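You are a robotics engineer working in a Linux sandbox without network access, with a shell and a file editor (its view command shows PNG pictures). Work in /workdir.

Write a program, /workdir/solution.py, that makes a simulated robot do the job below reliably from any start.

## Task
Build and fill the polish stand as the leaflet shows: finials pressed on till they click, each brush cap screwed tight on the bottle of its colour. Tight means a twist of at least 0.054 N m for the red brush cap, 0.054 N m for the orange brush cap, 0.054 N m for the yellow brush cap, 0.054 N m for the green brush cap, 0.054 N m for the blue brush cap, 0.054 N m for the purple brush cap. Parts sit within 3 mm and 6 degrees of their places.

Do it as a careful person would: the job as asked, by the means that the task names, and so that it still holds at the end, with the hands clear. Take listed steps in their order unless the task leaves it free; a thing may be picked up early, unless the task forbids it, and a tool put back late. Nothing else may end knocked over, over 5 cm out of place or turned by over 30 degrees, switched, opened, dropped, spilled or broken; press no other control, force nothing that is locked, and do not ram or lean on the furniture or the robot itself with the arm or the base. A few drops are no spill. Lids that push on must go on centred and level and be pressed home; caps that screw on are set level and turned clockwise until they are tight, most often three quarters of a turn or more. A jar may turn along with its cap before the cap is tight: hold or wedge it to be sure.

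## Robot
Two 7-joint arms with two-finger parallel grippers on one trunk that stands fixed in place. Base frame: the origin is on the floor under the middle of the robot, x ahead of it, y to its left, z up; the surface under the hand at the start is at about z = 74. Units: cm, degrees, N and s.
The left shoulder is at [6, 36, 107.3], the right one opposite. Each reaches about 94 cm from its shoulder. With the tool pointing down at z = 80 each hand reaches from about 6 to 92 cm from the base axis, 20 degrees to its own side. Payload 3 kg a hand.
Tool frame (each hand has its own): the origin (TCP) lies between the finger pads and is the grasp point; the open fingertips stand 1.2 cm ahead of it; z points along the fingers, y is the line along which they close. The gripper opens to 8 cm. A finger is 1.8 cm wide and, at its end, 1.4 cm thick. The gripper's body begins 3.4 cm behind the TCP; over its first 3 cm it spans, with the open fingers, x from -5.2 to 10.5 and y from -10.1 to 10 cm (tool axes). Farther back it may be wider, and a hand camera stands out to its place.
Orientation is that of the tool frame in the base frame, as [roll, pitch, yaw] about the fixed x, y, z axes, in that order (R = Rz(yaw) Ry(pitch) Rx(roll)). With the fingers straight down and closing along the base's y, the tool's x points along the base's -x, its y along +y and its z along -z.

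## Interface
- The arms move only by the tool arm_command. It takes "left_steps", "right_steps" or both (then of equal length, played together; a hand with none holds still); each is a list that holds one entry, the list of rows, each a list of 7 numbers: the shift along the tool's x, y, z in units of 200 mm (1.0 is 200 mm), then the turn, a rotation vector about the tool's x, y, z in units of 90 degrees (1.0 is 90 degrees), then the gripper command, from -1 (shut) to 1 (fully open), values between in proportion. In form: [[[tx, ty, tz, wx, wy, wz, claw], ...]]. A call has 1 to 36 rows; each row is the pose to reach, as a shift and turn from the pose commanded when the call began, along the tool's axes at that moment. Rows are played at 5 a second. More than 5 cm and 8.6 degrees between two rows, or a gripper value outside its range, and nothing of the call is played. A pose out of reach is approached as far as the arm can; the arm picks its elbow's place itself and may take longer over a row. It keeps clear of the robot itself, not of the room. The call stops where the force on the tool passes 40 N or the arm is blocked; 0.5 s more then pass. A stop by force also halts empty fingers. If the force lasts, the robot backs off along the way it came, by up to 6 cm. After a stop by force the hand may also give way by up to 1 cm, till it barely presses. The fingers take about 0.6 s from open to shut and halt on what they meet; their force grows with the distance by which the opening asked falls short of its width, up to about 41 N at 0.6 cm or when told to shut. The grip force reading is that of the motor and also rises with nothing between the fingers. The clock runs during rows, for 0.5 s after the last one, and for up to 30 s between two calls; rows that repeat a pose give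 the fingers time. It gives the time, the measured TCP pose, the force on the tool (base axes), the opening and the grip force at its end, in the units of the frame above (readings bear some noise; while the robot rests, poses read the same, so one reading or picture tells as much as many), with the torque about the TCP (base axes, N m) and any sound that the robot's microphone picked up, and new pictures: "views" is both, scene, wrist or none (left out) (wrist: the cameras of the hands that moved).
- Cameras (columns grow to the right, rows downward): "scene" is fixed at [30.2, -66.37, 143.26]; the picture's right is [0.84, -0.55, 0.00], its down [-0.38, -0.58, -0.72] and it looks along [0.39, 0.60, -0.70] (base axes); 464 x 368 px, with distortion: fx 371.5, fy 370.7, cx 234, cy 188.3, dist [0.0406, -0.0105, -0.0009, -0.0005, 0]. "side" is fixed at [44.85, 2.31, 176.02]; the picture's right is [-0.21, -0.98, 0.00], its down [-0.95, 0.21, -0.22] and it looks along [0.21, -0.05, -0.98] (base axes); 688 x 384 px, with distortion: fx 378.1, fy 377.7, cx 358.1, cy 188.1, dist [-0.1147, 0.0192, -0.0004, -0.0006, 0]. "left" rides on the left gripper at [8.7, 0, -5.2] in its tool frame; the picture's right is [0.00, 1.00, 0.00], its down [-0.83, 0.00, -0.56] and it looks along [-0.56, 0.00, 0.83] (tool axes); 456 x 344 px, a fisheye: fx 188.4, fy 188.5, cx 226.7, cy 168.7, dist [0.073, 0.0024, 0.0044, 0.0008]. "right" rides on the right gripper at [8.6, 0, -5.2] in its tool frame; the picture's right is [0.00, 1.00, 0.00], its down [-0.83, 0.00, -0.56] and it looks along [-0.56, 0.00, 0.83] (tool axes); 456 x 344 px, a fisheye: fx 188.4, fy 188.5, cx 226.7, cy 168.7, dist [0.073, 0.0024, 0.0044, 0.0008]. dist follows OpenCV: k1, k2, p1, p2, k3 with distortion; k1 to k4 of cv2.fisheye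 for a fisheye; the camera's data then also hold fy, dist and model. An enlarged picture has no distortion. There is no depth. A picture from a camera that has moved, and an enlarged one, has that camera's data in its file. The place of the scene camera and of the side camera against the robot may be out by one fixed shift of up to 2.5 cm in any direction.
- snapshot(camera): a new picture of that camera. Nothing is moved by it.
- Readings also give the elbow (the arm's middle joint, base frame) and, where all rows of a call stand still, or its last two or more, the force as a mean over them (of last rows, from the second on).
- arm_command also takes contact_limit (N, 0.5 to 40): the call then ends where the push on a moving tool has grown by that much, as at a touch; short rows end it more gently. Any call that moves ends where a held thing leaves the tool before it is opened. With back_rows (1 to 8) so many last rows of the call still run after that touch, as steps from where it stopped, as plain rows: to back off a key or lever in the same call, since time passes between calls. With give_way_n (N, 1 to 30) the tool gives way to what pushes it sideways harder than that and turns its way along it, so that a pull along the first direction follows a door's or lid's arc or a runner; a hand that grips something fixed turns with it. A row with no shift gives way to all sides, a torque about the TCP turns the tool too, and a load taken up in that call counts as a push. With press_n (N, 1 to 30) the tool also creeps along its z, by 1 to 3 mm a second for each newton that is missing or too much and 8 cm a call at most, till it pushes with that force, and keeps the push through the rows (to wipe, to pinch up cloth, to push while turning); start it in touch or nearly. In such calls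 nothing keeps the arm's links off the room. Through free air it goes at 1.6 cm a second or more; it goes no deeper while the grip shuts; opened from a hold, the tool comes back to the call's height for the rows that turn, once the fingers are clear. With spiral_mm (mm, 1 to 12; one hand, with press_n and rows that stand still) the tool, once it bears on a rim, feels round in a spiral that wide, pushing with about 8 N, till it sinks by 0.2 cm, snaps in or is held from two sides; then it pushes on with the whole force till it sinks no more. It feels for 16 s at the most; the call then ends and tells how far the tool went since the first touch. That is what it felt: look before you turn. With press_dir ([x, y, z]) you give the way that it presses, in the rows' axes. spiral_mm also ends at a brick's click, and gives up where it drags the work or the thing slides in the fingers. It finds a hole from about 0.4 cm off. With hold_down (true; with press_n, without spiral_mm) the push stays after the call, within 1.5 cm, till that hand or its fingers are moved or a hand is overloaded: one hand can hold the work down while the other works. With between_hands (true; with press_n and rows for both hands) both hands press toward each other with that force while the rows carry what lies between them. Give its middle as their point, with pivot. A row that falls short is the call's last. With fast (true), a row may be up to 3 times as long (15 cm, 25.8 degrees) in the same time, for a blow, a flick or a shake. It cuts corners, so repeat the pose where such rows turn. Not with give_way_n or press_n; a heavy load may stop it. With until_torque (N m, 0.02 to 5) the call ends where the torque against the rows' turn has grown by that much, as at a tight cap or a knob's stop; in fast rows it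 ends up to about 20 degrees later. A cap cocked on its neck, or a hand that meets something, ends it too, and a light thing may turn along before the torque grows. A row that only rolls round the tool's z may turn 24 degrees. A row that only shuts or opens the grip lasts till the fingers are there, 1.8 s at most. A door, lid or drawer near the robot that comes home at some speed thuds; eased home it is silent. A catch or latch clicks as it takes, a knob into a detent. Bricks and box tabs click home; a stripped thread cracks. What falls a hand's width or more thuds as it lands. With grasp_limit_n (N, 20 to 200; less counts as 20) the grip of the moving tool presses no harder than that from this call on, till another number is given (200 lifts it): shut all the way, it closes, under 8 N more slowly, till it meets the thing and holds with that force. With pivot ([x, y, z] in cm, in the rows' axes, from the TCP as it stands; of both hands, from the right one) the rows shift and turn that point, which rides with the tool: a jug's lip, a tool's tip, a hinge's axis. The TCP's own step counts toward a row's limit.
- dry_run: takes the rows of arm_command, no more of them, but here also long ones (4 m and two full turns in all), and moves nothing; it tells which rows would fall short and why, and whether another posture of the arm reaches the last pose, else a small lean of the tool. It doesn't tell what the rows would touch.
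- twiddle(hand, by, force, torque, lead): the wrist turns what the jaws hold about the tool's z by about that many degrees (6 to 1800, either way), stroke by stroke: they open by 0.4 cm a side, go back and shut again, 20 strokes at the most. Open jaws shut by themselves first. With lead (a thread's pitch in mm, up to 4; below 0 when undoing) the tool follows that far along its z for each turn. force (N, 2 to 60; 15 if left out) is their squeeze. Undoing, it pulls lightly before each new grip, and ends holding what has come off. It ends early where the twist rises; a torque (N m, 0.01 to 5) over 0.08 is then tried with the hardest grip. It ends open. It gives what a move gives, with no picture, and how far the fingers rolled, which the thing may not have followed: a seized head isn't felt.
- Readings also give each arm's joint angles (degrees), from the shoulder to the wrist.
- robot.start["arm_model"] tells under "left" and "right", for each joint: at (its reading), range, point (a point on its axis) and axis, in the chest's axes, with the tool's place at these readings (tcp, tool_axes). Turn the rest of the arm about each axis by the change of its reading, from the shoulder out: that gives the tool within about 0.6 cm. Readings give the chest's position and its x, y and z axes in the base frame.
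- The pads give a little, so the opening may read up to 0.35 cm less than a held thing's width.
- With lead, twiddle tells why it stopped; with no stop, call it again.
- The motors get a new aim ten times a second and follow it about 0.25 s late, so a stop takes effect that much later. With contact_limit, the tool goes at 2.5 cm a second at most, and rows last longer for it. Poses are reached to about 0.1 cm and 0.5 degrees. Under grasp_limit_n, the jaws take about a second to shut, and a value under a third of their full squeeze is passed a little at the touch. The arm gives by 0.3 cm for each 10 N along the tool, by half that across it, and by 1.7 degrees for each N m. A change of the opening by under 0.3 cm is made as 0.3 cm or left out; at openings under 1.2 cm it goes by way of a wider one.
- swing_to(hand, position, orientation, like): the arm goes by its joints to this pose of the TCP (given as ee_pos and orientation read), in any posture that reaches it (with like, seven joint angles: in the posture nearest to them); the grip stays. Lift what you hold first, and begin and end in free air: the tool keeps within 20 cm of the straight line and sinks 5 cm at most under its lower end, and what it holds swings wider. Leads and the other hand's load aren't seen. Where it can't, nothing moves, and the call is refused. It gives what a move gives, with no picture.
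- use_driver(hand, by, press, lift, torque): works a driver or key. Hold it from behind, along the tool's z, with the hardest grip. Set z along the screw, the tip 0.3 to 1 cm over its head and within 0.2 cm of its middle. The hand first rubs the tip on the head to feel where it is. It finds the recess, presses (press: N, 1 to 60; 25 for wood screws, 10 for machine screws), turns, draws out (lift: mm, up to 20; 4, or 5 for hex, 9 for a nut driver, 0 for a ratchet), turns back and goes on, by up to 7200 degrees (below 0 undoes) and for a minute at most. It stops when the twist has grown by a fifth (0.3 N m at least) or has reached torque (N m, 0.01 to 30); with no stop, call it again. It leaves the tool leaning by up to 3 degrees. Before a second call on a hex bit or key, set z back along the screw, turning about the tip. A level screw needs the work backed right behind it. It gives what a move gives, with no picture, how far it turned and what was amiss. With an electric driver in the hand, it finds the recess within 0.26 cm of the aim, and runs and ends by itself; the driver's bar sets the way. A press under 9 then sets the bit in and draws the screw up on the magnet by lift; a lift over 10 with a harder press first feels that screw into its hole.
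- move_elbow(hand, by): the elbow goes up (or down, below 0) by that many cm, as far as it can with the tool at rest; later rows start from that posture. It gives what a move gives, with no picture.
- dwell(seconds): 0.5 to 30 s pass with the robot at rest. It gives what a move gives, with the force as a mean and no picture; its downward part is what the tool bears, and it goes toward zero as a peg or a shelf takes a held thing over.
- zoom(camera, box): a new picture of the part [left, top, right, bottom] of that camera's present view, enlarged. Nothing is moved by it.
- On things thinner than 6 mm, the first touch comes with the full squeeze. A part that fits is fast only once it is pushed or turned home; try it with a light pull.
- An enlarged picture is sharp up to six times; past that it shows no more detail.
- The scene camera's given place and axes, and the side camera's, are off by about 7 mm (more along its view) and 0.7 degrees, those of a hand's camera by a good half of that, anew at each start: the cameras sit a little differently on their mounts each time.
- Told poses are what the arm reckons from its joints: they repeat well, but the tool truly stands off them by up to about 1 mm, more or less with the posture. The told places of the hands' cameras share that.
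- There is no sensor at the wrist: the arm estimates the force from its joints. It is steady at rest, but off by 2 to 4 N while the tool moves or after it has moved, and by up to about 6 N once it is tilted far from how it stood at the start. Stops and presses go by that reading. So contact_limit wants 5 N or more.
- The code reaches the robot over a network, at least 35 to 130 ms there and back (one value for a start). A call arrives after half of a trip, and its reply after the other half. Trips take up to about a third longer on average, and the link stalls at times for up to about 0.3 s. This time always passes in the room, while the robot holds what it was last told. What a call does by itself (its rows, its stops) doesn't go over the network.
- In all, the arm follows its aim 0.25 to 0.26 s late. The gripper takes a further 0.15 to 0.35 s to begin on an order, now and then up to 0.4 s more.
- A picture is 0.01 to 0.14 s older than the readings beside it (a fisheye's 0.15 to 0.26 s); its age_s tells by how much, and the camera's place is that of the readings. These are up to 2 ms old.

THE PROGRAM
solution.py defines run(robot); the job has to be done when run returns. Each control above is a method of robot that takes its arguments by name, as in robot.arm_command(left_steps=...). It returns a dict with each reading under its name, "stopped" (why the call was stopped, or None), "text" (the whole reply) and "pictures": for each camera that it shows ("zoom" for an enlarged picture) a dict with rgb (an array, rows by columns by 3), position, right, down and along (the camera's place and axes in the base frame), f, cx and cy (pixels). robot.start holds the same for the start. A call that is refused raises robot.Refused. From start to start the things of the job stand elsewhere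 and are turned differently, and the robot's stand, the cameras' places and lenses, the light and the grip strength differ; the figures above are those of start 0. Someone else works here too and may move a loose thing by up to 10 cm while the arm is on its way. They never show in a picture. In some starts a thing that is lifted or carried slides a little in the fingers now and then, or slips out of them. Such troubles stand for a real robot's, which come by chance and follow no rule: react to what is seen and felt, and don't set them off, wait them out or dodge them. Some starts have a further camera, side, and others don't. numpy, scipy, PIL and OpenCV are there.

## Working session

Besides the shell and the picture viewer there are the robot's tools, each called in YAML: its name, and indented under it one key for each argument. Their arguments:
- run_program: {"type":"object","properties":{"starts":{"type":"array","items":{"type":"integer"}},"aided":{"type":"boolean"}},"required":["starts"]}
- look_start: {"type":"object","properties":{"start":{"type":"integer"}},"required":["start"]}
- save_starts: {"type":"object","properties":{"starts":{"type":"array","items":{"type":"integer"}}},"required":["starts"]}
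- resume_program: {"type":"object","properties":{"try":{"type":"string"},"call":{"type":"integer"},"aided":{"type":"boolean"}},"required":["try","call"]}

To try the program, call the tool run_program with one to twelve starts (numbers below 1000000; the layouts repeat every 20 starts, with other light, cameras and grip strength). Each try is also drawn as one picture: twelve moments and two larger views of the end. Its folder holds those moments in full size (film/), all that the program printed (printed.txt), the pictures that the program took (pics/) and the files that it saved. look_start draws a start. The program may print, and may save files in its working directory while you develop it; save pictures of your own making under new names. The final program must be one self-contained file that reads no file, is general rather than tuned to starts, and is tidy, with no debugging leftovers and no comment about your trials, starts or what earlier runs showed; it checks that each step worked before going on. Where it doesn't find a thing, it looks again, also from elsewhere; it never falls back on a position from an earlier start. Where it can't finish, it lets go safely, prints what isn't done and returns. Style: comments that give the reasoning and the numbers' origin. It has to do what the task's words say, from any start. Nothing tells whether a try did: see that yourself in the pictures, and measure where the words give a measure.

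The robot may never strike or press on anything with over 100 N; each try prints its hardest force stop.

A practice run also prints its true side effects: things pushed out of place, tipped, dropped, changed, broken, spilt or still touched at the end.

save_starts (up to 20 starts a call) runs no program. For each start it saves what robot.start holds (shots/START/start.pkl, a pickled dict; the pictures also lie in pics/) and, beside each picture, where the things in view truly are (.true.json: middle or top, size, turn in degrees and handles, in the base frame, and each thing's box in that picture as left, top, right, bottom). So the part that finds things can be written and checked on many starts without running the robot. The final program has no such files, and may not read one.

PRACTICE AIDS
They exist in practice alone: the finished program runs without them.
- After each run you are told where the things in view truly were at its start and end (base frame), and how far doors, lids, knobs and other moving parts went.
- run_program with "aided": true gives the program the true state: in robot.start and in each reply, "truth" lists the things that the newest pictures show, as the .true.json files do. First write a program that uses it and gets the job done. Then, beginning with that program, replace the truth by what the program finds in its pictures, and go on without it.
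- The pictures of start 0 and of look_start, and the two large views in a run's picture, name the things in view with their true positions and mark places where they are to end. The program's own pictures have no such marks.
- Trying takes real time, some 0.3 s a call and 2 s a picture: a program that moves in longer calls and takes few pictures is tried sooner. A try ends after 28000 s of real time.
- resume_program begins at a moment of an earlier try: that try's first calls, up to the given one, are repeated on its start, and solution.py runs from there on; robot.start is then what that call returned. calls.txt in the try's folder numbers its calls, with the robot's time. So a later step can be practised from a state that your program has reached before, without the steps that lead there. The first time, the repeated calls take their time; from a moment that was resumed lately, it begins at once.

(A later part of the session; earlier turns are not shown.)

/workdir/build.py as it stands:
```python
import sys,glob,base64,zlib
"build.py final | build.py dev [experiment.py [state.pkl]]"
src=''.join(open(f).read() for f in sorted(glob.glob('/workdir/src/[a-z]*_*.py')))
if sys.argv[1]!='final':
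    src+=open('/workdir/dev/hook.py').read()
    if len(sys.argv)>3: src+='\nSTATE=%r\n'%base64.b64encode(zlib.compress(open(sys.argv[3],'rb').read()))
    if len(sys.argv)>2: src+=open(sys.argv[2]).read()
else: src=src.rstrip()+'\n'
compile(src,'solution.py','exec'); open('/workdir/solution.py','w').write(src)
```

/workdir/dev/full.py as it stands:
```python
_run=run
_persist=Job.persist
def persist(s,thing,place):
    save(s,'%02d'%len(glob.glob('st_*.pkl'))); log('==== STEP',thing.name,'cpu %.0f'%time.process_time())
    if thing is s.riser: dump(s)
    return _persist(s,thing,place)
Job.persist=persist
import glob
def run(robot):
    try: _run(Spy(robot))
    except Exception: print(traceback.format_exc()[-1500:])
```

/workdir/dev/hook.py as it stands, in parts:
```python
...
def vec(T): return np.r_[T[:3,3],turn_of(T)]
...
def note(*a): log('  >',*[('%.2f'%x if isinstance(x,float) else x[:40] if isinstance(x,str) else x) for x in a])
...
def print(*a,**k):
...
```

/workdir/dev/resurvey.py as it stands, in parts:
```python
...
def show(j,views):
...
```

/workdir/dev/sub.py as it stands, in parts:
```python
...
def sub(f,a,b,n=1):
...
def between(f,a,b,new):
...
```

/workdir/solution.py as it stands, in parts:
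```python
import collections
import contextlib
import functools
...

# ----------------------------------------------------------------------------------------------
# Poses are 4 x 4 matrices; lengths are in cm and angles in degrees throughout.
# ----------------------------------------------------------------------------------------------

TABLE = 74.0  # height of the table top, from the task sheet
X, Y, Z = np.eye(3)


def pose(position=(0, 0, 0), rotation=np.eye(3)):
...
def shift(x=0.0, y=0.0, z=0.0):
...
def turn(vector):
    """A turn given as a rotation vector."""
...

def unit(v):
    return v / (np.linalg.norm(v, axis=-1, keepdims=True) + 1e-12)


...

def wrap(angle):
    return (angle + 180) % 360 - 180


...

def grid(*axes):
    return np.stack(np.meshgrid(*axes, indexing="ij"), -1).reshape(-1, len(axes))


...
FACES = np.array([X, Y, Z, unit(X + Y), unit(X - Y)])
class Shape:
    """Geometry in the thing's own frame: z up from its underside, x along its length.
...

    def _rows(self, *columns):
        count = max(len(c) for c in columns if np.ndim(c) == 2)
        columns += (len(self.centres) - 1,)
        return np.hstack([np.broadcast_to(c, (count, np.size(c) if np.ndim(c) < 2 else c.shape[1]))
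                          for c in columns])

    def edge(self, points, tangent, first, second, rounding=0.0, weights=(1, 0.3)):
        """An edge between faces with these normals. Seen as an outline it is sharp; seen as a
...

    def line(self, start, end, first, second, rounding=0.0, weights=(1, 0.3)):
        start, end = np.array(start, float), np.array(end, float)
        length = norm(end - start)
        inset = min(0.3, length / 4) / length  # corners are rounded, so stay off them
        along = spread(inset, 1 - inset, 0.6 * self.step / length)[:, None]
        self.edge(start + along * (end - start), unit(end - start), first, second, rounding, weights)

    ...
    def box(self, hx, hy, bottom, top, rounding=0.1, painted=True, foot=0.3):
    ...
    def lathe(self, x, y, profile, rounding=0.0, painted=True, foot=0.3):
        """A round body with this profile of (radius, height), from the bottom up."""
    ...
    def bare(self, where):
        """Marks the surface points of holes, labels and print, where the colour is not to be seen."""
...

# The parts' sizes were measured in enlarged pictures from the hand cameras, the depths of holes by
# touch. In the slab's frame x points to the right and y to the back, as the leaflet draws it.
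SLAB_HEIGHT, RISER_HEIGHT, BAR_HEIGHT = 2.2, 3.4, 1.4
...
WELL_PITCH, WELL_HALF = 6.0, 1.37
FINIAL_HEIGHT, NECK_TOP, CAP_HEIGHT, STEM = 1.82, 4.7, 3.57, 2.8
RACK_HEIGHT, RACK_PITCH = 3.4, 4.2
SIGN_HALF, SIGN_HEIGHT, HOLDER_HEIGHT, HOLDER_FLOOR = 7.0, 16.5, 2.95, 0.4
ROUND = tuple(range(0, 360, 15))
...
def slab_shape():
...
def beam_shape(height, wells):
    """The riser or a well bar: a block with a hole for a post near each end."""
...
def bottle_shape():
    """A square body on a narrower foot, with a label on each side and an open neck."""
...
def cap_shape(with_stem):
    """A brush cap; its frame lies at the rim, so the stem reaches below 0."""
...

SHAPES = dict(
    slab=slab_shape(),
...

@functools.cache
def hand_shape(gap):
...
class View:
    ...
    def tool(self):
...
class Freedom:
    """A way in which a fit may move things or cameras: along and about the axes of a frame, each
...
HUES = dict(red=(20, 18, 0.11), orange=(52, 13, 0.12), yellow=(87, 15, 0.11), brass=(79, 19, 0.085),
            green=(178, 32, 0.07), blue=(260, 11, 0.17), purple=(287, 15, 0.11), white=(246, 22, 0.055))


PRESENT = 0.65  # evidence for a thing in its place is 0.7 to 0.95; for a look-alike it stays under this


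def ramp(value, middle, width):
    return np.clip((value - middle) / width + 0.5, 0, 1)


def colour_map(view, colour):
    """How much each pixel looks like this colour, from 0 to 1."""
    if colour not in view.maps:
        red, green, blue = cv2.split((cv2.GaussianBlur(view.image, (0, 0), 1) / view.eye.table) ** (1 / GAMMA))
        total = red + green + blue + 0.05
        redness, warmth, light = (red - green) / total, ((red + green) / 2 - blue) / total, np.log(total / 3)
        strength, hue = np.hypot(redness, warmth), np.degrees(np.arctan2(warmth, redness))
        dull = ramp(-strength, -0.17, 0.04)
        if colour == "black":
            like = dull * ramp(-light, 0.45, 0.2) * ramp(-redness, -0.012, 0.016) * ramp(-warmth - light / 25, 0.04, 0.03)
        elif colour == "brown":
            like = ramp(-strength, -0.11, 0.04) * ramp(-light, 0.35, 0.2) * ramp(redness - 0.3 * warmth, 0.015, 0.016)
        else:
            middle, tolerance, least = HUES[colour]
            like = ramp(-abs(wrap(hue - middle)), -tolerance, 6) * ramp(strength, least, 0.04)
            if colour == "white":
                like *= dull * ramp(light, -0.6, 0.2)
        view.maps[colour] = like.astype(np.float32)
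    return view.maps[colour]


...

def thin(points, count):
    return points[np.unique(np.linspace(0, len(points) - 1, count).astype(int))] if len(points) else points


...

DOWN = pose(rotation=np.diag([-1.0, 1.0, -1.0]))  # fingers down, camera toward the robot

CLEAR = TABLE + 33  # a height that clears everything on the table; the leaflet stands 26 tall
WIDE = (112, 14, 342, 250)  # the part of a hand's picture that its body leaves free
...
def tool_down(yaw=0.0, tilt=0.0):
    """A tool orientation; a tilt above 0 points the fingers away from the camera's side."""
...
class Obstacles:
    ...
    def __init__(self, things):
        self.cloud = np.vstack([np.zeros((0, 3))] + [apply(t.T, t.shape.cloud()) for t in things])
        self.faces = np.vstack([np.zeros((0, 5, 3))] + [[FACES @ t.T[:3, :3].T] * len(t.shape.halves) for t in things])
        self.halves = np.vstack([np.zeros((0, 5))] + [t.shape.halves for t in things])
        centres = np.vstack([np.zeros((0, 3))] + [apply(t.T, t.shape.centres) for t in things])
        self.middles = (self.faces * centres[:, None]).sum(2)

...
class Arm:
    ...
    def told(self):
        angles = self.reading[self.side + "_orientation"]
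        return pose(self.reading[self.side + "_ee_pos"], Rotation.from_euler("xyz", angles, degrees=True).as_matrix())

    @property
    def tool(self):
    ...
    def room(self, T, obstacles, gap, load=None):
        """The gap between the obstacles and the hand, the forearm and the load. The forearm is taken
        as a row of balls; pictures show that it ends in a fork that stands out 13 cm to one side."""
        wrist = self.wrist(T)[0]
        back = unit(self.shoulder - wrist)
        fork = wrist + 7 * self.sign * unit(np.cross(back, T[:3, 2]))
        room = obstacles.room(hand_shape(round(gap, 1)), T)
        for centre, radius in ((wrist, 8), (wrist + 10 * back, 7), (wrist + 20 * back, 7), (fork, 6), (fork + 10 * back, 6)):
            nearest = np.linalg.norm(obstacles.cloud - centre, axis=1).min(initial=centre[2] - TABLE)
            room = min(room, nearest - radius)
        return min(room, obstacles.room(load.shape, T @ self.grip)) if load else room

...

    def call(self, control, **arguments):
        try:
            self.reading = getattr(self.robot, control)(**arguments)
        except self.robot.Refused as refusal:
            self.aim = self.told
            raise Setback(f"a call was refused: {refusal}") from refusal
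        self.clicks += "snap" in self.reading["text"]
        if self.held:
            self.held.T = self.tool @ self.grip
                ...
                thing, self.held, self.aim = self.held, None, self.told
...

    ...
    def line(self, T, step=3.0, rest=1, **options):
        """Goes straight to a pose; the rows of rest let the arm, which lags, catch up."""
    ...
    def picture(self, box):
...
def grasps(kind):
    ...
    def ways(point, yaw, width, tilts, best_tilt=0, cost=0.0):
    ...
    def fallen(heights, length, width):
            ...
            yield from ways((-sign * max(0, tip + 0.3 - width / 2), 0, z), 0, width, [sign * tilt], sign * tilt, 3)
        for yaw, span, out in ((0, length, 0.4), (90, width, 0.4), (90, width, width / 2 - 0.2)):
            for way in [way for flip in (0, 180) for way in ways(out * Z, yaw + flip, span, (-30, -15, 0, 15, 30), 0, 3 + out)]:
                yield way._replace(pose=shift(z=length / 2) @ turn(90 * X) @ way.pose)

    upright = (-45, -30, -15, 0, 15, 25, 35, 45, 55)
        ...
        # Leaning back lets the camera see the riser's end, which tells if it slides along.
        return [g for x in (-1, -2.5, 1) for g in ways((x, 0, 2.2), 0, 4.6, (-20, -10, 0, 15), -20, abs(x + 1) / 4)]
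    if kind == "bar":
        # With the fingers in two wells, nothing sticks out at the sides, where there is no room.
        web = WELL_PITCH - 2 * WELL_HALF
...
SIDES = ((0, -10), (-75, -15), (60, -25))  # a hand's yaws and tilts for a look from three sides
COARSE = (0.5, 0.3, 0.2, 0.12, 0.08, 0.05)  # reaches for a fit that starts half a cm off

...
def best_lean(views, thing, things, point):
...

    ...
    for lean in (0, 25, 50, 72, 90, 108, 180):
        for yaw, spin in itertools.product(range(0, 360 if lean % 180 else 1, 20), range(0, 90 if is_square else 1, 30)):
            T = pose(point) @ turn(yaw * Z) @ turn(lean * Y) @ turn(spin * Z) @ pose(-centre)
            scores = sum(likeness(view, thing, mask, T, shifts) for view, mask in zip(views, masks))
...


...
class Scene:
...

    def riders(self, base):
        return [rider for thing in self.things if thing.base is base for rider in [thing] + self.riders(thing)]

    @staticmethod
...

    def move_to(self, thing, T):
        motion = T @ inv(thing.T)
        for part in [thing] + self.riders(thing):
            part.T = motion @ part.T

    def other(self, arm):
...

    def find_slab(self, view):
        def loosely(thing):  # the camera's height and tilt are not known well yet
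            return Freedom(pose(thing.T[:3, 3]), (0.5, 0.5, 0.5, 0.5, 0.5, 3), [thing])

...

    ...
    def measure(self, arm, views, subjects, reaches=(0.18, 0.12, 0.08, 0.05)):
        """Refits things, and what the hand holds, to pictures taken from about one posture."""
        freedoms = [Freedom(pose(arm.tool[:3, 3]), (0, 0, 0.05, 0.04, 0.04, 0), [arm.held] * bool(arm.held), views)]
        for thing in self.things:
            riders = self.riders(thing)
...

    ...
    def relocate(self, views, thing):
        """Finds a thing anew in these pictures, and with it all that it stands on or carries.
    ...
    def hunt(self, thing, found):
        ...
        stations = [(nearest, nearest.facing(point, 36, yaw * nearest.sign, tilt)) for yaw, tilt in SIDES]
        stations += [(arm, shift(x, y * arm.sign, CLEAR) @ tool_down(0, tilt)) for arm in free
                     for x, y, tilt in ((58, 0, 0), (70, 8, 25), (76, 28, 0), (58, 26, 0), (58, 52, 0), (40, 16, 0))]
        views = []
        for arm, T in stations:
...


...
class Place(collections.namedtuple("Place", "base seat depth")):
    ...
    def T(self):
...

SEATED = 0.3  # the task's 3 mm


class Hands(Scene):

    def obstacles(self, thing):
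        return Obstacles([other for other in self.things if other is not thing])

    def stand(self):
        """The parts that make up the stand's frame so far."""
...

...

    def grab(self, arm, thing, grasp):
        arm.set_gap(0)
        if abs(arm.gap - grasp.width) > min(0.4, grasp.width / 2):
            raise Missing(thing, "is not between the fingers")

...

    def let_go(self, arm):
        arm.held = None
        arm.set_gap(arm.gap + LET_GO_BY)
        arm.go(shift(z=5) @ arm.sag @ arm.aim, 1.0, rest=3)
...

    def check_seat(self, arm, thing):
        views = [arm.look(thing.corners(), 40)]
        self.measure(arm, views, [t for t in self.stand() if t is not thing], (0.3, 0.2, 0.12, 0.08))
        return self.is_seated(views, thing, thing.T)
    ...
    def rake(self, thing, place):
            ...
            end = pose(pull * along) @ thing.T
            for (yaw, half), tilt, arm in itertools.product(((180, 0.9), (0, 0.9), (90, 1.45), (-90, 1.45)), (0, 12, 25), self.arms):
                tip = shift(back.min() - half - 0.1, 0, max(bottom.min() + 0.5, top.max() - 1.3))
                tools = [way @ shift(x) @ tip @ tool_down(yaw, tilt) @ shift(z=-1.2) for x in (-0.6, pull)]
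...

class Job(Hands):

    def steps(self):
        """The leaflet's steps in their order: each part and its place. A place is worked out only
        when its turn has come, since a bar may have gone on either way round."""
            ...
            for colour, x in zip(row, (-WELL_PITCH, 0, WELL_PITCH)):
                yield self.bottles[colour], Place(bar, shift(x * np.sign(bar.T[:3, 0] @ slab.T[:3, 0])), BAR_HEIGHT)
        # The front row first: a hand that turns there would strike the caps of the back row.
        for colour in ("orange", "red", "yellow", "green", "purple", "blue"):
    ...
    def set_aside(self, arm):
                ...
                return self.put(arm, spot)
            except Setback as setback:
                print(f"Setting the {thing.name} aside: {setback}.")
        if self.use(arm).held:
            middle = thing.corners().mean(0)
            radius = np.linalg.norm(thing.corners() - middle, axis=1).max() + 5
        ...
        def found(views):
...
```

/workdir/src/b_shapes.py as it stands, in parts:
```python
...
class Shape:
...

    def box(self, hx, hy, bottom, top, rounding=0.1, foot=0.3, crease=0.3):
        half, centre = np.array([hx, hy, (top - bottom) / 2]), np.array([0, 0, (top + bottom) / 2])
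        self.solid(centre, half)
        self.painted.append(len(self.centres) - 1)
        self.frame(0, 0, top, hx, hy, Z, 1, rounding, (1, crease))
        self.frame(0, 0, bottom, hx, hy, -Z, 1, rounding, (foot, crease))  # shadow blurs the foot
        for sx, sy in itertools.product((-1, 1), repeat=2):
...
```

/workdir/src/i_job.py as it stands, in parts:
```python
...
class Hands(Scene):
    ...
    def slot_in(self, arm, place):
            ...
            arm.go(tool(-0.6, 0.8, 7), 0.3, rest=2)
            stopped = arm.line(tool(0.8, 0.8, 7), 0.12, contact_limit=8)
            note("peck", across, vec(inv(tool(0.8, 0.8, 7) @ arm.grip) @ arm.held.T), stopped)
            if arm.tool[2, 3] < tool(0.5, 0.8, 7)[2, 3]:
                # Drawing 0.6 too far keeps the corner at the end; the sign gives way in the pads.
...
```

```bash
cd /workdir; awk 'length>115{print FILENAME":"FNR": "length}' src/*.py; grep -n "note(" src/*.py | cut -c1-150; cat dev/hook.py; cat dev/sub.py
```

```text
src/e_search.py:28: 122
src/e_search.py:30: 118
src/f_arm.py:50: 119
src/f_arm.py:87: 118
src/f_arm.py:134: 125
src/g_plan.py:30: 128
src/g_plan.py:36: 116
src/h_scene.py:47: 121
src/h_scene.py:217: 116
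src/h_scene.py:285: 117
src/i_job.py:318: 133
src/j_steps.py:26: 116
src/e_search.py:193:    note("in hand", share, count)
src/e_search.py:202:    note("slid?", still, best, share, vec(inv(tool) @ T @ inv(grip)))
src/f_arm.py:252:            note("resync", (self.told - self.aim)[:3, 3])
src/f_arm.py:274:        note("swing", self.side, np.array(self.reading[self.side + "_joint angles"]))
src/f_arm.py:280:        note("swung", np.array(self.reading[self.side + "_joint angles"]))
src/h_scene.py:74:    note("fallen", thing.name, best[0])
src/h_scene.py:163:        note("slab", *[t[0] for t in trials])
src/h_scene.py:241:        note("inspect", evidence, vec(T), T[:3, 2])
src/h_scene.py:273:        note("group", root.name, best[0], vec(best[1]))
src/i_job.py:39:        note("confirm", thing.name, evidence, vec(inv(thing.T) @ T))
src/i_job.py:64:        note("plan", thing.name, move.arm.side, vec(move.grasp.pose), move.cost)
src/i_job.py:74:        note("grip", vec(arm.grip @ grasp.pose))
src/i_job.py:118:        note("hover", vec(inv(place.T) @ arm.held.T))
src/i_job.py:124:                note("rim", vec(inv(place.T) @ arm.held.T))
src/i_job.py:126:        note("deep", vec(inv(place.T) @ arm.held.T))
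src/i_job.py:140:            note("peck", across, vec(inv(tool(0.8, 0.8, 7) @ arm.grip) @ arm.held.T), stopped)
src/i_job.py:147:                note("level", vec(inv(place.T) @ arm.held.T))
src/i_job.py:149:                note("down", vec(inv(place.T) @ arm.held.T))
src/i_job.py:194:            note("misfit", place.misfit(thing))
src/i_job.py:213:        note("seated", thing.name, evidence, vec(inv(T) @ seen))
src/i_job.py:279:            note("relay", thing.name, move.arm.side, vec(spot.seat))
src/i_job.py:298:                    note("lay out", thing.name, skew, move.arm.side, vec(spot.seat))
src/i_job.py:324:                    note("rake", arm.side, pull, heading, yaw, tilt)
src/i_job.py:351:        note("plan", arm.side, lean, vec(grasp.pose), move.cost)
src/j_steps.py:147:        note("found", lost.name, vec(lost.T))
src/j_steps.py:151:                    note("also", other.name, self.relocate(views, other), vec(other.T))

# ======== dev hooks ========
import pickle, base64, zlib, time, traceback
np.set_printoptions(precision=2,suppress=True,linewidth=170)
def vec(T): return np.r_[T[:3,3],turn_of(T)]
LOG=open('log.txt','w'); NP=[0]; NC=[0]
def log(*a): print(*a,file=LOG,flush=True)
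def note(*a): log('  >',*[('%.2f'%x if isinstance(x,float) else x[:40] if isinstance(x,str) else x) for x in a])
_print=print
def print(*a,**k):
    _print(*a,**k)
    if 'file' not in k: _print('##',*a,file=LOG,flush=True)
STD=('time_s','left_','right_','chest','left joints','right joints')
class Spy:
    def __init__(s,r): s.r=r; s.start=r.start; s.Refused=r.Refused
    def __getattr__(s,n):
        f=getattr(s.r,n)
        def g(**k):
            NC[0]+=1
            try: r=f(**k)
            except Exception as e: log(NC[0],'EXC',n,str(e)[:300]); raise
            if n in('zoom','snapshot'):
                NP[0]+=1; p=list(r['pictures'].values())[0]
                if SAVE: pickle.dump(p,open('p%03d.pkl'%NP[0],'wb'))
                return r
            h='left' if 'left_steps' in k or k.get('hand')=='left' else 'right'
            extra=[l for l in r['text'].split('\n') if not l.startswith(STD)]
            o={a:b for a,b in k.items() if not a.endswith('steps')}
            if h+'_ee_pos' in r: log(NC[0],'%.0f'%r['time_s'],h[0],'' if n=='arm_command' else n,len(k[h+'_steps'][0]) if h+'_steps' in k else '',o or '',r[h+'_ee_pos'],r[h+'_orientation'],*([ 'q',np.round(r[h+'_joint angles']).astype(int),'e',r[h+'_elbow']] if JOINTS else []),'F',r[h+'_contact_force'],'g',r[h+'_finger_gap'],r[h+'_grip_force'],' | '.join(extra).replace('the force on the tool changed by as much as was asked; the commanded pose now lies on the row\'s line, as far along as the tool got','TOUCH'))
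            else: log(NC[0],n,r['text'])
            return r
        return g
SAVE=True; JOINTS=False
_pic=Arm.picture
def pic(s,box):
    v=_pic(s,box); v.n=NP[0]; return v
Arm.picture=pic
def overlay(v,subjects,things,reach=2.5):
    g=v.image**(1/GAMMA); im=np.ascontiguousarray(np.clip(g[:,:,::-1]*(135/np.percentile(g,75)),0,255).astype(np.uint8))
    for t in subjects:
        P,tg,w=v.edges(t,things)
        if not len(P): continue
        _,off,d=v.match(P,tg,reach)
        for a,o,dd in zip(v.project(P),off,d): cv2.circle(im,tuple(np.round(a*16).astype(int)),12,(0,255,0) if dd>0 and abs(o)<reach*.6 else (0,0,255),-1,cv2.LINE_AA,4)
    cv2.putText(im,str(v.n),(4,16),0,.55,(255,255,255)); return im
_measure=Scene.measure
def measure(s,arm,views,subjects,*a,**k):
    before={t:t.T.copy() for t in subjects}; grip=arm.grip if arm.held else None
    if SAVE: pickle.dump((state(s),arm.side,[(v.n,v.sag,arm.gap) for v in views],[s.all.index(t) for t in subjects if t in s.all]),open('m%03d.pkl'%views[-1].n,'wb'))
    r=_measure(s,arm,views,subjects,*a,**k)
    log('   measure',[v.n for v in views],'sag',vec(inv(arm.told)@arm.tool)[2:5],*['%s %.2f/%d %s'%(t.name,*r[t],(vec(arm.grip@inv(grip)) if t is arm.held else vec(inv(before[t])@t.T)[[0,1,5]])) for t in subjects])
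    for v in views: cv2.imwrite('o%03d.jpg'%v.n,overlay(v,subjects,s.things))
    return r
Scene.measure=measure
def state(j):
    return dict(things=[(t.T,j.all.index(t.base) if t.base else None) for t in j.all],
      arms=[{k:(j.all.index(v) if k=='held' and v else {a:(b if a!='rgb' else b.shape) for a,b in v.items()} if k=='lens' else {a:b for a,b in v.items() if a not in('pictures','arm_model','truth','text')} if k=='reading' else v) for k,v in a.__dict__.items() if k!='robot'} for a in j.arms],
      extra={k:v for k,v in j.__dict__.items() if isinstance(v,(int,float,str,bool))})
def restore(robot,st):
    class R: start=None
    j=Job.__new__(Job); init=Arm.__init__; Arm.__init__=lambda s,r,side:None; Job.__init__(j,robot); Arm.__init__=init
    for t,(T,b) in zip(j.all,st['things']): t.T=T; t.base=None if b is None else j.all[b]
    for a,d in zip(j.arms,st['arms']):
        a.clicks=0; a.tangled=False; a.__dict__.update(d); a.robot=robot; a.held=None if d['held'] is None else j.all[d['held']]; a.lens=dict(d['lens'],rgb=np.zeros(d['lens']['rgb']))
    j.__dict__.update(st['extra']); return j
def save(j,name):
    pickle.dump(state(j),open('st_%s.pkl'%name,'wb')); log('== saved',name,'call',NC[0])
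def resumed(robot): return restore(Spy(robot),pickle.loads(zlib.decompress(base64.b64decode(STATE))))
def dump(j):
    for t in j.all: log('  ',t.name,None if t.T is None else (t.T[:3,3].round(2),round(yaw_of(t.T),1)))
import glob as _g
def _f(f): return _g.glob(f'/workdir/src/{f}_*.py')[0] if len(f)==1 else '/workdir/'+f
def sub(f,a,b,n=1):
    f=_f(f); s=open(f).read(); assert a in s,(f,a); open(f,'w').write(s.replace(a,b,n))
def between(f,a,b,new):
    f=_f(f); s=open(f).read(); i=s.index(a); k=s.index(b,i) if b else len(s); open(f,'w').write(s[:i]+new+s[k:])
```

```bash
cd /workdir; cat > /tmp/e3.py <<'E'
exec(open('/workdir/dev/sub.py').read())
sub('a','import collections\n','''"""Builds and fills the polish stand.

The hand cameras find each part by its colour and measure it by fitting a model of its edges to
enlarged pictures. A part is grasped by a hand that can bring it to its place, measured again in the
same picture as that place, lowered in by feel, and seen to sit there before the next step begins.
Finials are pressed till the microphone hears the click, and caps are turned till the twist rises.
A step that goes wrong raises a Setback: the hands are cleared, things are looked for anew, and the
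step is tried again.
"""

import collections
''')
sub('a','''def unit(v):''','''def unit(v):''')
sub('a','''def wrap(angle):
''','''def wrap(angle):
    """The same angle between -180 and 180."""
''')
sub('a','''def grid(*axes):
''','''def grid(*axes):
    """All combinations of the values along the axes, one to a row."""
''')
sub('b','''    def box(self, hx, hy, bottom, top, rounding=0.1, foot=0.3, crease=0.3):
''','''    def box(self, hx, hy, bottom, top, rounding=0.1, foot=0.3, crease=0.3):
        """A block with these half sizes. Shadow blurs its foot, so that edge has its own weight."""
''')
sub('b','''(foot, crease))  # shadow blurs the foot''','''(foot, crease))''')
sub('b','''    def _rows(self, *columns):
''','''    def _rows(self, *columns):
        """Table rows from columns of values or of single ones, with the newest solid's number last."""
''')
sub('b','''    def line(self, start, end, first, second, rounding=0.0, weights=(1, 0.3)):
''','''    def line(self, start, end, first, second, rounding=0.0, weights=(1, 0.3)):
        """A straight edge."""
''')
sub('c','''# The parts' sizes were measured''','''# ----------------------------------------------------------------------------------------------
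# The parts.
# ----------------------------------------------------------------------------------------------

# The parts' sizes were measured''')
between('c','''SHAPES = dict(''','''@functools.cache''','''def sign_shape():
    """A black plate with print near its top. Its creases are black on black and do not show."""
    return Shape().box(SIGN_HALF, 0.2, 0, SIGN_HEIGHT, 0.03, foot=1, crease=0).bare(lambda x, y, z: z > 10.5)


SHAPES = dict(
    slab=slab_shape(),
    riser=beam_shape(RISER_HEIGHT, ()),
    bar=beam_shape(BAR_HEIGHT, (-WELL_PITCH, 0, WELL_PITCH)),
    finial=Shape(ROUND, 0.4).lathe(0, 0, [(0.8, 0), (0.8, 1.34), (0.5, FINIAL_HEIGHT)]),
    bottle=bottle_shape(),
    cap=cap_shape(True),
    rack=Shape((0, 180)).box(12.7, 2.2, 0, RACK_HEIGHT, 0.03),
    sign=sign_shape(),
    holder=Shape((0, 180)).box(8.0, 2.5, 0, HOLDER_HEIGHT, 0.03),
    leaflet=Shape((0,), 1.5).box(21.0, 0.05, 0, 29.7, 0.0, foot=1).bare(lambda x, y, z: (abs(x) < 20) & (z > 1)),
    # What shows of a cap in the rack, and of the sign in its holder.
    knob=cap_shape(False),
    board=Shape((0, 180)).box(SIGN_HALF, 0.2, 0, SIGN_HEIGHT + HOLDER_FLOOR - HOLDER_HEIGHT, 0.03, foot=1))

PADS = 0.4 * Z  # the middle of the pads in the tool frame


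''')
sub('e','''(246, 22, 0.055))


PRESENT''','''(246, 22, 0.055))

PRESENT''')
sub('e','''def ramp(value, middle, width):
''','''def ramp(value, middle, width):
    """A soft step from 0 to 1."""
''')
sub('e','''        if colour == "black":
            like = dull * ramp(-light, 0.45, 0.2) * ramp(-redness, -0.012, 0.016) * ramp(-warmth - light / 25, 0.04, 0.03)
        elif colour == "brown":
            like = ramp(-strength, -0.11, 0.04) * ramp(-light, 0.35, 0.2) * ramp(redness - 0.3 * warmth, 0.015, 0.016)
''','''        if colour == "black":  # darker than the table, and colder than a shadow on it
            like = dull * ramp(-light, 0.45, 0.2) * ramp(-redness, -0.012, 0.016)
            like *= ramp(-warmth - light / 25, 0.04, 0.03)
        elif colour == "brown":  # darker than the table, and redder than a shadow on it
            like = ramp(-strength, -0.11, 0.04) * ramp(-light, 0.35, 0.2)
            like *= ramp(redness - 0.3 * warmth, 0.015, 0.016)
''')
sub('e','''def thin(points, count):
''','''def thin(points, count):
    """At most this many of the points, evenly chosen."""
''')
sub('f','''DOWN = pose(rotation=np.diag([-1.0, 1.0, -1.0]))  # fingers down, camera toward the robot

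CLEAR''','''DOWN = pose(rotation=np.diag([-1.0, 1.0, -1.0]))  # fingers down, camera toward the robot
CLEAR''')
sub('f','''        self.faces = np.vstack([np.zeros((0, 5, 3))] + [[FACES @ t.T[:3, :3].T] * len(t.shape.halves) for t in things])
''','''        faces = [FACES @ t.T[:3, :3].T for t in things for _ in t.shape.halves]
        self.faces = np.reshape(faces, (-1, 5, 3))
''')
sub('f','''        angles = self.reading[self.side + "_orientation"]
        return pose(self.reading[self.side + "_ee_pos"], Rotation.from_euler("xyz", angles, degrees=True).as_matrix())
''','''        rotation = Rotation.from_euler("xyz", self.reading[self.side + "_orientation"], degrees=True)
        return pose(self.reading[self.side + "_ee_pos"], rotation.as_matrix())
''')
sub('f','''        for centre, radius in ((wrist, 8), (wrist + 10 * back, 7), (wrist + 20 * back, 7), (fork, 6), (fork + 10 * back, 6)):
''','''        balls = ((wrist, 8), (wrist + 10 * back, 7), (wrist + 20 * back, 7), (fork, 6), (fork + 10 * back, 6))
        for centre, radius in balls:
''')
sub('f','''    def call(self, control, **arguments):
''','''    def call(self, control, **arguments):
        """Gives the robot an order, and checks that the load is still held. Gives why it stopped."""
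''')
sub('g','''        for yaw, span, out in ((0, length, 0.4), (90, width, 0.4), (90, width, width / 2 - 0.2)):
            for way in [way for flip in (0, 180) for way in ways(out * Z, yaw + flip, span, (-30, -15, 0, 15, 30), 0, 3 + out)]:
                yield way._replace(pose=shift(z=length / 2) @ turn(90 * X) @ way.pose)
''','''        tight = ((0, length, 0.4), (90, width, 0.4), (90, width, width / 2 - 0.2))
        for (yaw, span, out), flip in itertools.product(tight, (0, 180)):
            for way in ways(out * Z, yaw + flip, span, (-30, -15, 0, 15, 30), 0, 3 + out):
                yield way._replace(pose=shift(z=length / 2) @ turn(90 * X) @ way.pose)
''')
sub('g','''        return [g for x in (-1, -2.5, 1) for g in ways((x, 0, 2.2), 0, 4.6, (-20, -10, 0, 15), -20, abs(x + 1) / 4)]
''','''        return [g for x in (-1, -2.5, 1)
                for g in ways((x, 0, 2.2), 0, 4.6, (-20, -10, 0, 15), -20, abs(x + 1) / 4)]
''')
sub('h','''        for yaw, spin in itertools.product(range(0, 360 if lean % 180 else 1, 20), range(0, 90 if is_square else 1, 30)):
''','''        yaws, spins = range(0, 360 if lean % 180 else 1, 20), range(0, 90 if is_square else 1, 30)
        for yaw, spin in itertools.product(yaws, spins):
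''')
sub('h','''        freedoms = [Freedom(pose(arm.tool[:3, 3]), (0, 0, 0.05, 0.04, 0.04, 0), [arm.held] * bool(arm.held), views)]
''','''        sag = (0, 0, 0.05, 0.04, 0.04, 0)  # sideways it cannot be told from a shift of the things
        freedoms = [Freedom(pose(arm.tool[:3, 3]), sag, [arm.held] * bool(arm.held), views)]
''')
sub('h','''        stations += [(arm, shift(x, y * arm.sign, CLEAR) @ tool_down(0, tilt)) for arm in free
                     for x, y, tilt in ((58, 0, 0), (70, 8, 25), (76, 28, 0), (58, 26, 0), (58, 52, 0), (40, 16, 0))]
''','''        stations += [(arm, shift(x, y * arm.sign, CLEAR) @ tool_down(0, tilt))
                     for arm in free for x, y, tilt in LOOKOUTS]
''')
sub('h','''COARSE = (0.5''','''LOOKOUTS = ((58, 0, 0), (70, 8, 25), (76, 28, 0), (58, 26, 0), (58, 52, 0), (40, 16, 0))  # x, y and tilt
COARSE = (0.5''')
sub('h','''    def riders(self, base):
''','''    def riders(self, base):
        """All that sits on a thing, and on those in turn."""
''')
sub('h','''    def move_to(self, thing, T):
''','''    def move_to(self, thing, T):
        """Notes a new pose of a thing, which takes its riders along."""
''')
sub('h','''    def find_slab(self, view):
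''','''    def find_slab(self, view):
        """Looks for the slab in a picture. Tells whether it was found."""
''')
sub('i','''            for (yaw, half), tilt, arm in itertools.product(((180, 0.9), (0, 0.9), (90, 1.45), (-90, 1.45)), (0, 12, 25), self.arms):
''','''            for (yaw, half), tilt, arm in itertools.product(FINGERTIPS, (0, 12, 25), self.arms):
''')
sub('i','''SEATED = 0.3  # the task's 3 mm


class Hands(Scene):

''','''class Hands(Scene):
    """The scene with the skills that move one thing from where it is to a place."""

''')
sub('i','''# ----------------------------------------------------------------------------------------------


class Place''','''# ----------------------------------------------------------------------------------------------

SEATED = 0.3  # the task's 3 mm
FINGERTIPS = ((180, 0.9), (0, 0.9), (90, 1.45), (-90, 1.45))  # shut: their yaw, and half their width that way


class Place''')
sub('i','''    def grab(self, arm, thing, grasp):
''','''    def grab(self, arm, thing, grasp):
        """Shuts the fingers and checks by their gap that the thing is between them."""
''')
sub('i','''    def let_go(self, arm):
''','''    def let_go(self, arm):
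        """Opens the fingers a little and draws them straight up."""
''')
sub('i','''    def check_seat(self, arm, thing):
''','''    def check_seat(self, arm, thing):
        """Looks whether a thing that has been let go sits where it should."""
''')
sub('j','''class Job(Hands):

''','''class Job(Hands):
    """The leaflet's steps, and what to do when one of them goes wrong."""

''')
sub('j','''                yield self.bottles[colour], Place(bar, shift(x * np.sign(bar.T[:3, 0] @ slab.T[:3, 0])), BAR_HEIGHT)
''','''                way_round = np.sign(bar.T[:3, 0] @ slab.T[:3, 0])
                yield self.bottles[colour], Place(bar, shift(x * way_round), BAR_HEIGHT)
''')
sub('j','''                    note("also", other.name, self.relocate(views, other), vec(other.T))
''','''                    self.relocate(views, other)
                    note("also", other.name, vec(other.T))
''')
sub('j','''    except Setback as setback:
        parts = [job.riser, *job.bars, *job.finials, *job.bottles.values(), *job.caps.values(), job.sign]
        print(f"Giving up: {setback}. Not done: {', '.join(p.name for p in parts if p not in done)}.")
''','''    except Exception as trouble:  # whatever it is, the hands have to let go and get clear
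        note(traceback.format_exc())
        parts = [job.riser, *job.bars, *job.finials, *job.bottles.values(), *job.caps.values(), job.sign]
        print(f"Giving up: {trouble}. Not done: {', '.join(p.name for p in parts if p not in done)}.")
''')
sub('dev/hook.py',"x[:40] if isinstance(x,str) else x","x[:40] if isinstance(x,str) and 'Traceback' not in x else x")
sub('build.py',"else: src=src.rstrip()+'\\n'","else: src=''.join(l for l in src.rstrip().splitlines(True) if not l.lstrip().startswith('note('))+'\\n'")
E
python3 /tmp/e3.py && python3 build.py final && awk 'length>115{print FILENAME":"FNR": "length}' solution.py; grep -n "note\|vec(" solution.py; wc solution.py; python3 - <<'E'
import ast,collections,re
src=open('/workdir/solution.py').read(); t=ast.parse(src)
names=collections.Counter(re.findall(r'[A-Za-z_]\w*',src))
for n in ast.walk(t):
    if isinstance(n,(ast.FunctionDef,ast.ClassDef)) and names[n.name]<2: print('unused def',n.name)
    if isinstance(n,ast.FunctionDef):
        st={x.id for x in ast.walk(n) if isinstance(x,ast.Name) and isinstance(x.ctx,ast.Store)}|{a.arg for a in n.args.args}
        ld={x.id for x in ast.walk(n) if isinstance(x,ast.Name) and isinstance(x.ctx,ast.Load)}
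        u=st-ld-{'_','self'}
        if u: print(n.name,'unused',u)
for n in t.body:
    if isinstance(n,ast.Assign):
        for x in ast.walk(n.targets[0]):
            if isinstance(x,ast.Name) and names[x.id]<2: print('unused const',x.id)
    if isinstance(n,(ast.Import,ast.ImportFrom)):
        for a in n.names:
            if names[a.asname or a.name]<2: print('unused import',a.name)
E
```

```text
44:    return pose(rotation=Rotation.from_rotvec(vector, degrees=True).as_matrix())
49:    return Rotation.from_matrix(T[:3, :3]).as_rotvec(degrees=True)
  1997  13686 105209 solution.py
slot_in unused {'stopped'}
```

```bash
cd /workdir; cat > /tmp/e4.py <<'E'
exec(open('/workdir/dev/sub.py').read())
sub('i','''            stopped = arm.line(tool(0.8, 0.8, 7), 0.12, contact_limit=8)
            note("peck", across, vec(inv(tool(0.8, 0.8, 7) @ arm.grip) @ arm.held.T), stopped)
''','''            arm.line(tool(0.8, 0.8, 7), 0.12, contact_limit=8)
            note("peck", across, vec(inv(tool(0.8, 0.8, 7) @ arm.grip) @ arm.held.T))
''')
E
python3 /tmp/e4.py && python3 build.py dev dev/full.py && cat dev/stat.py dev/st.sh; df -h /workdir | tail -1; du -sh runs
```

```text
import sys,re,glob
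for d in sorted(sum((glob.glob(f'/workdir/runs/{a}*') for a in sys.argv[1:]),[])):
    txt=open(d+'/log.txt').read().split('==== STEP ')[1:]
    out=[]
    for s in txt:
        name=' '.join(s.split('\n')[0].split()[:-2])
        n=len(re.findall('> hover|> peck',s))
        mis=re.findall(r'> misfit ([\d.]+)',s)
        seat=re.findall(r'> seated \D*([\d.]+) \[(.*)\]',s)
        bad=[f'{e}:{v.split()[2]}' for e,v in seat if float(e)<0.72 or abs(float(v.split()[2]))>0.15]
        if n>1 or bad or any(float(m)>0.25 for m in mis): out.append(f'{name} n={n} mis={mis} {bad or ""}')
    print(d[-12:],' | '.join(out).replace("'",""))
#!/bin/bash
# st.sh RUN STEPNAME [all]: the notes (or all lines) of one step
awk -v n="==== STEP $2" 'index($0,"==== STEP")==1{p=(index($0,n)==1)} p' /workdir/runs/$1/log.txt | grep -E "${3:-^(  >|##|DROP|====)}" | sed -e 's/hardest press of base, trunk or arm so far/HP/' -e "s/{'contact_limit': \([0-9]*\)}/c\1/" -e 's/  */ /g' | cut -c1-${W:-170}
/dev/vda        252G  9.7G   72G  12% /
8.2G	runs
```

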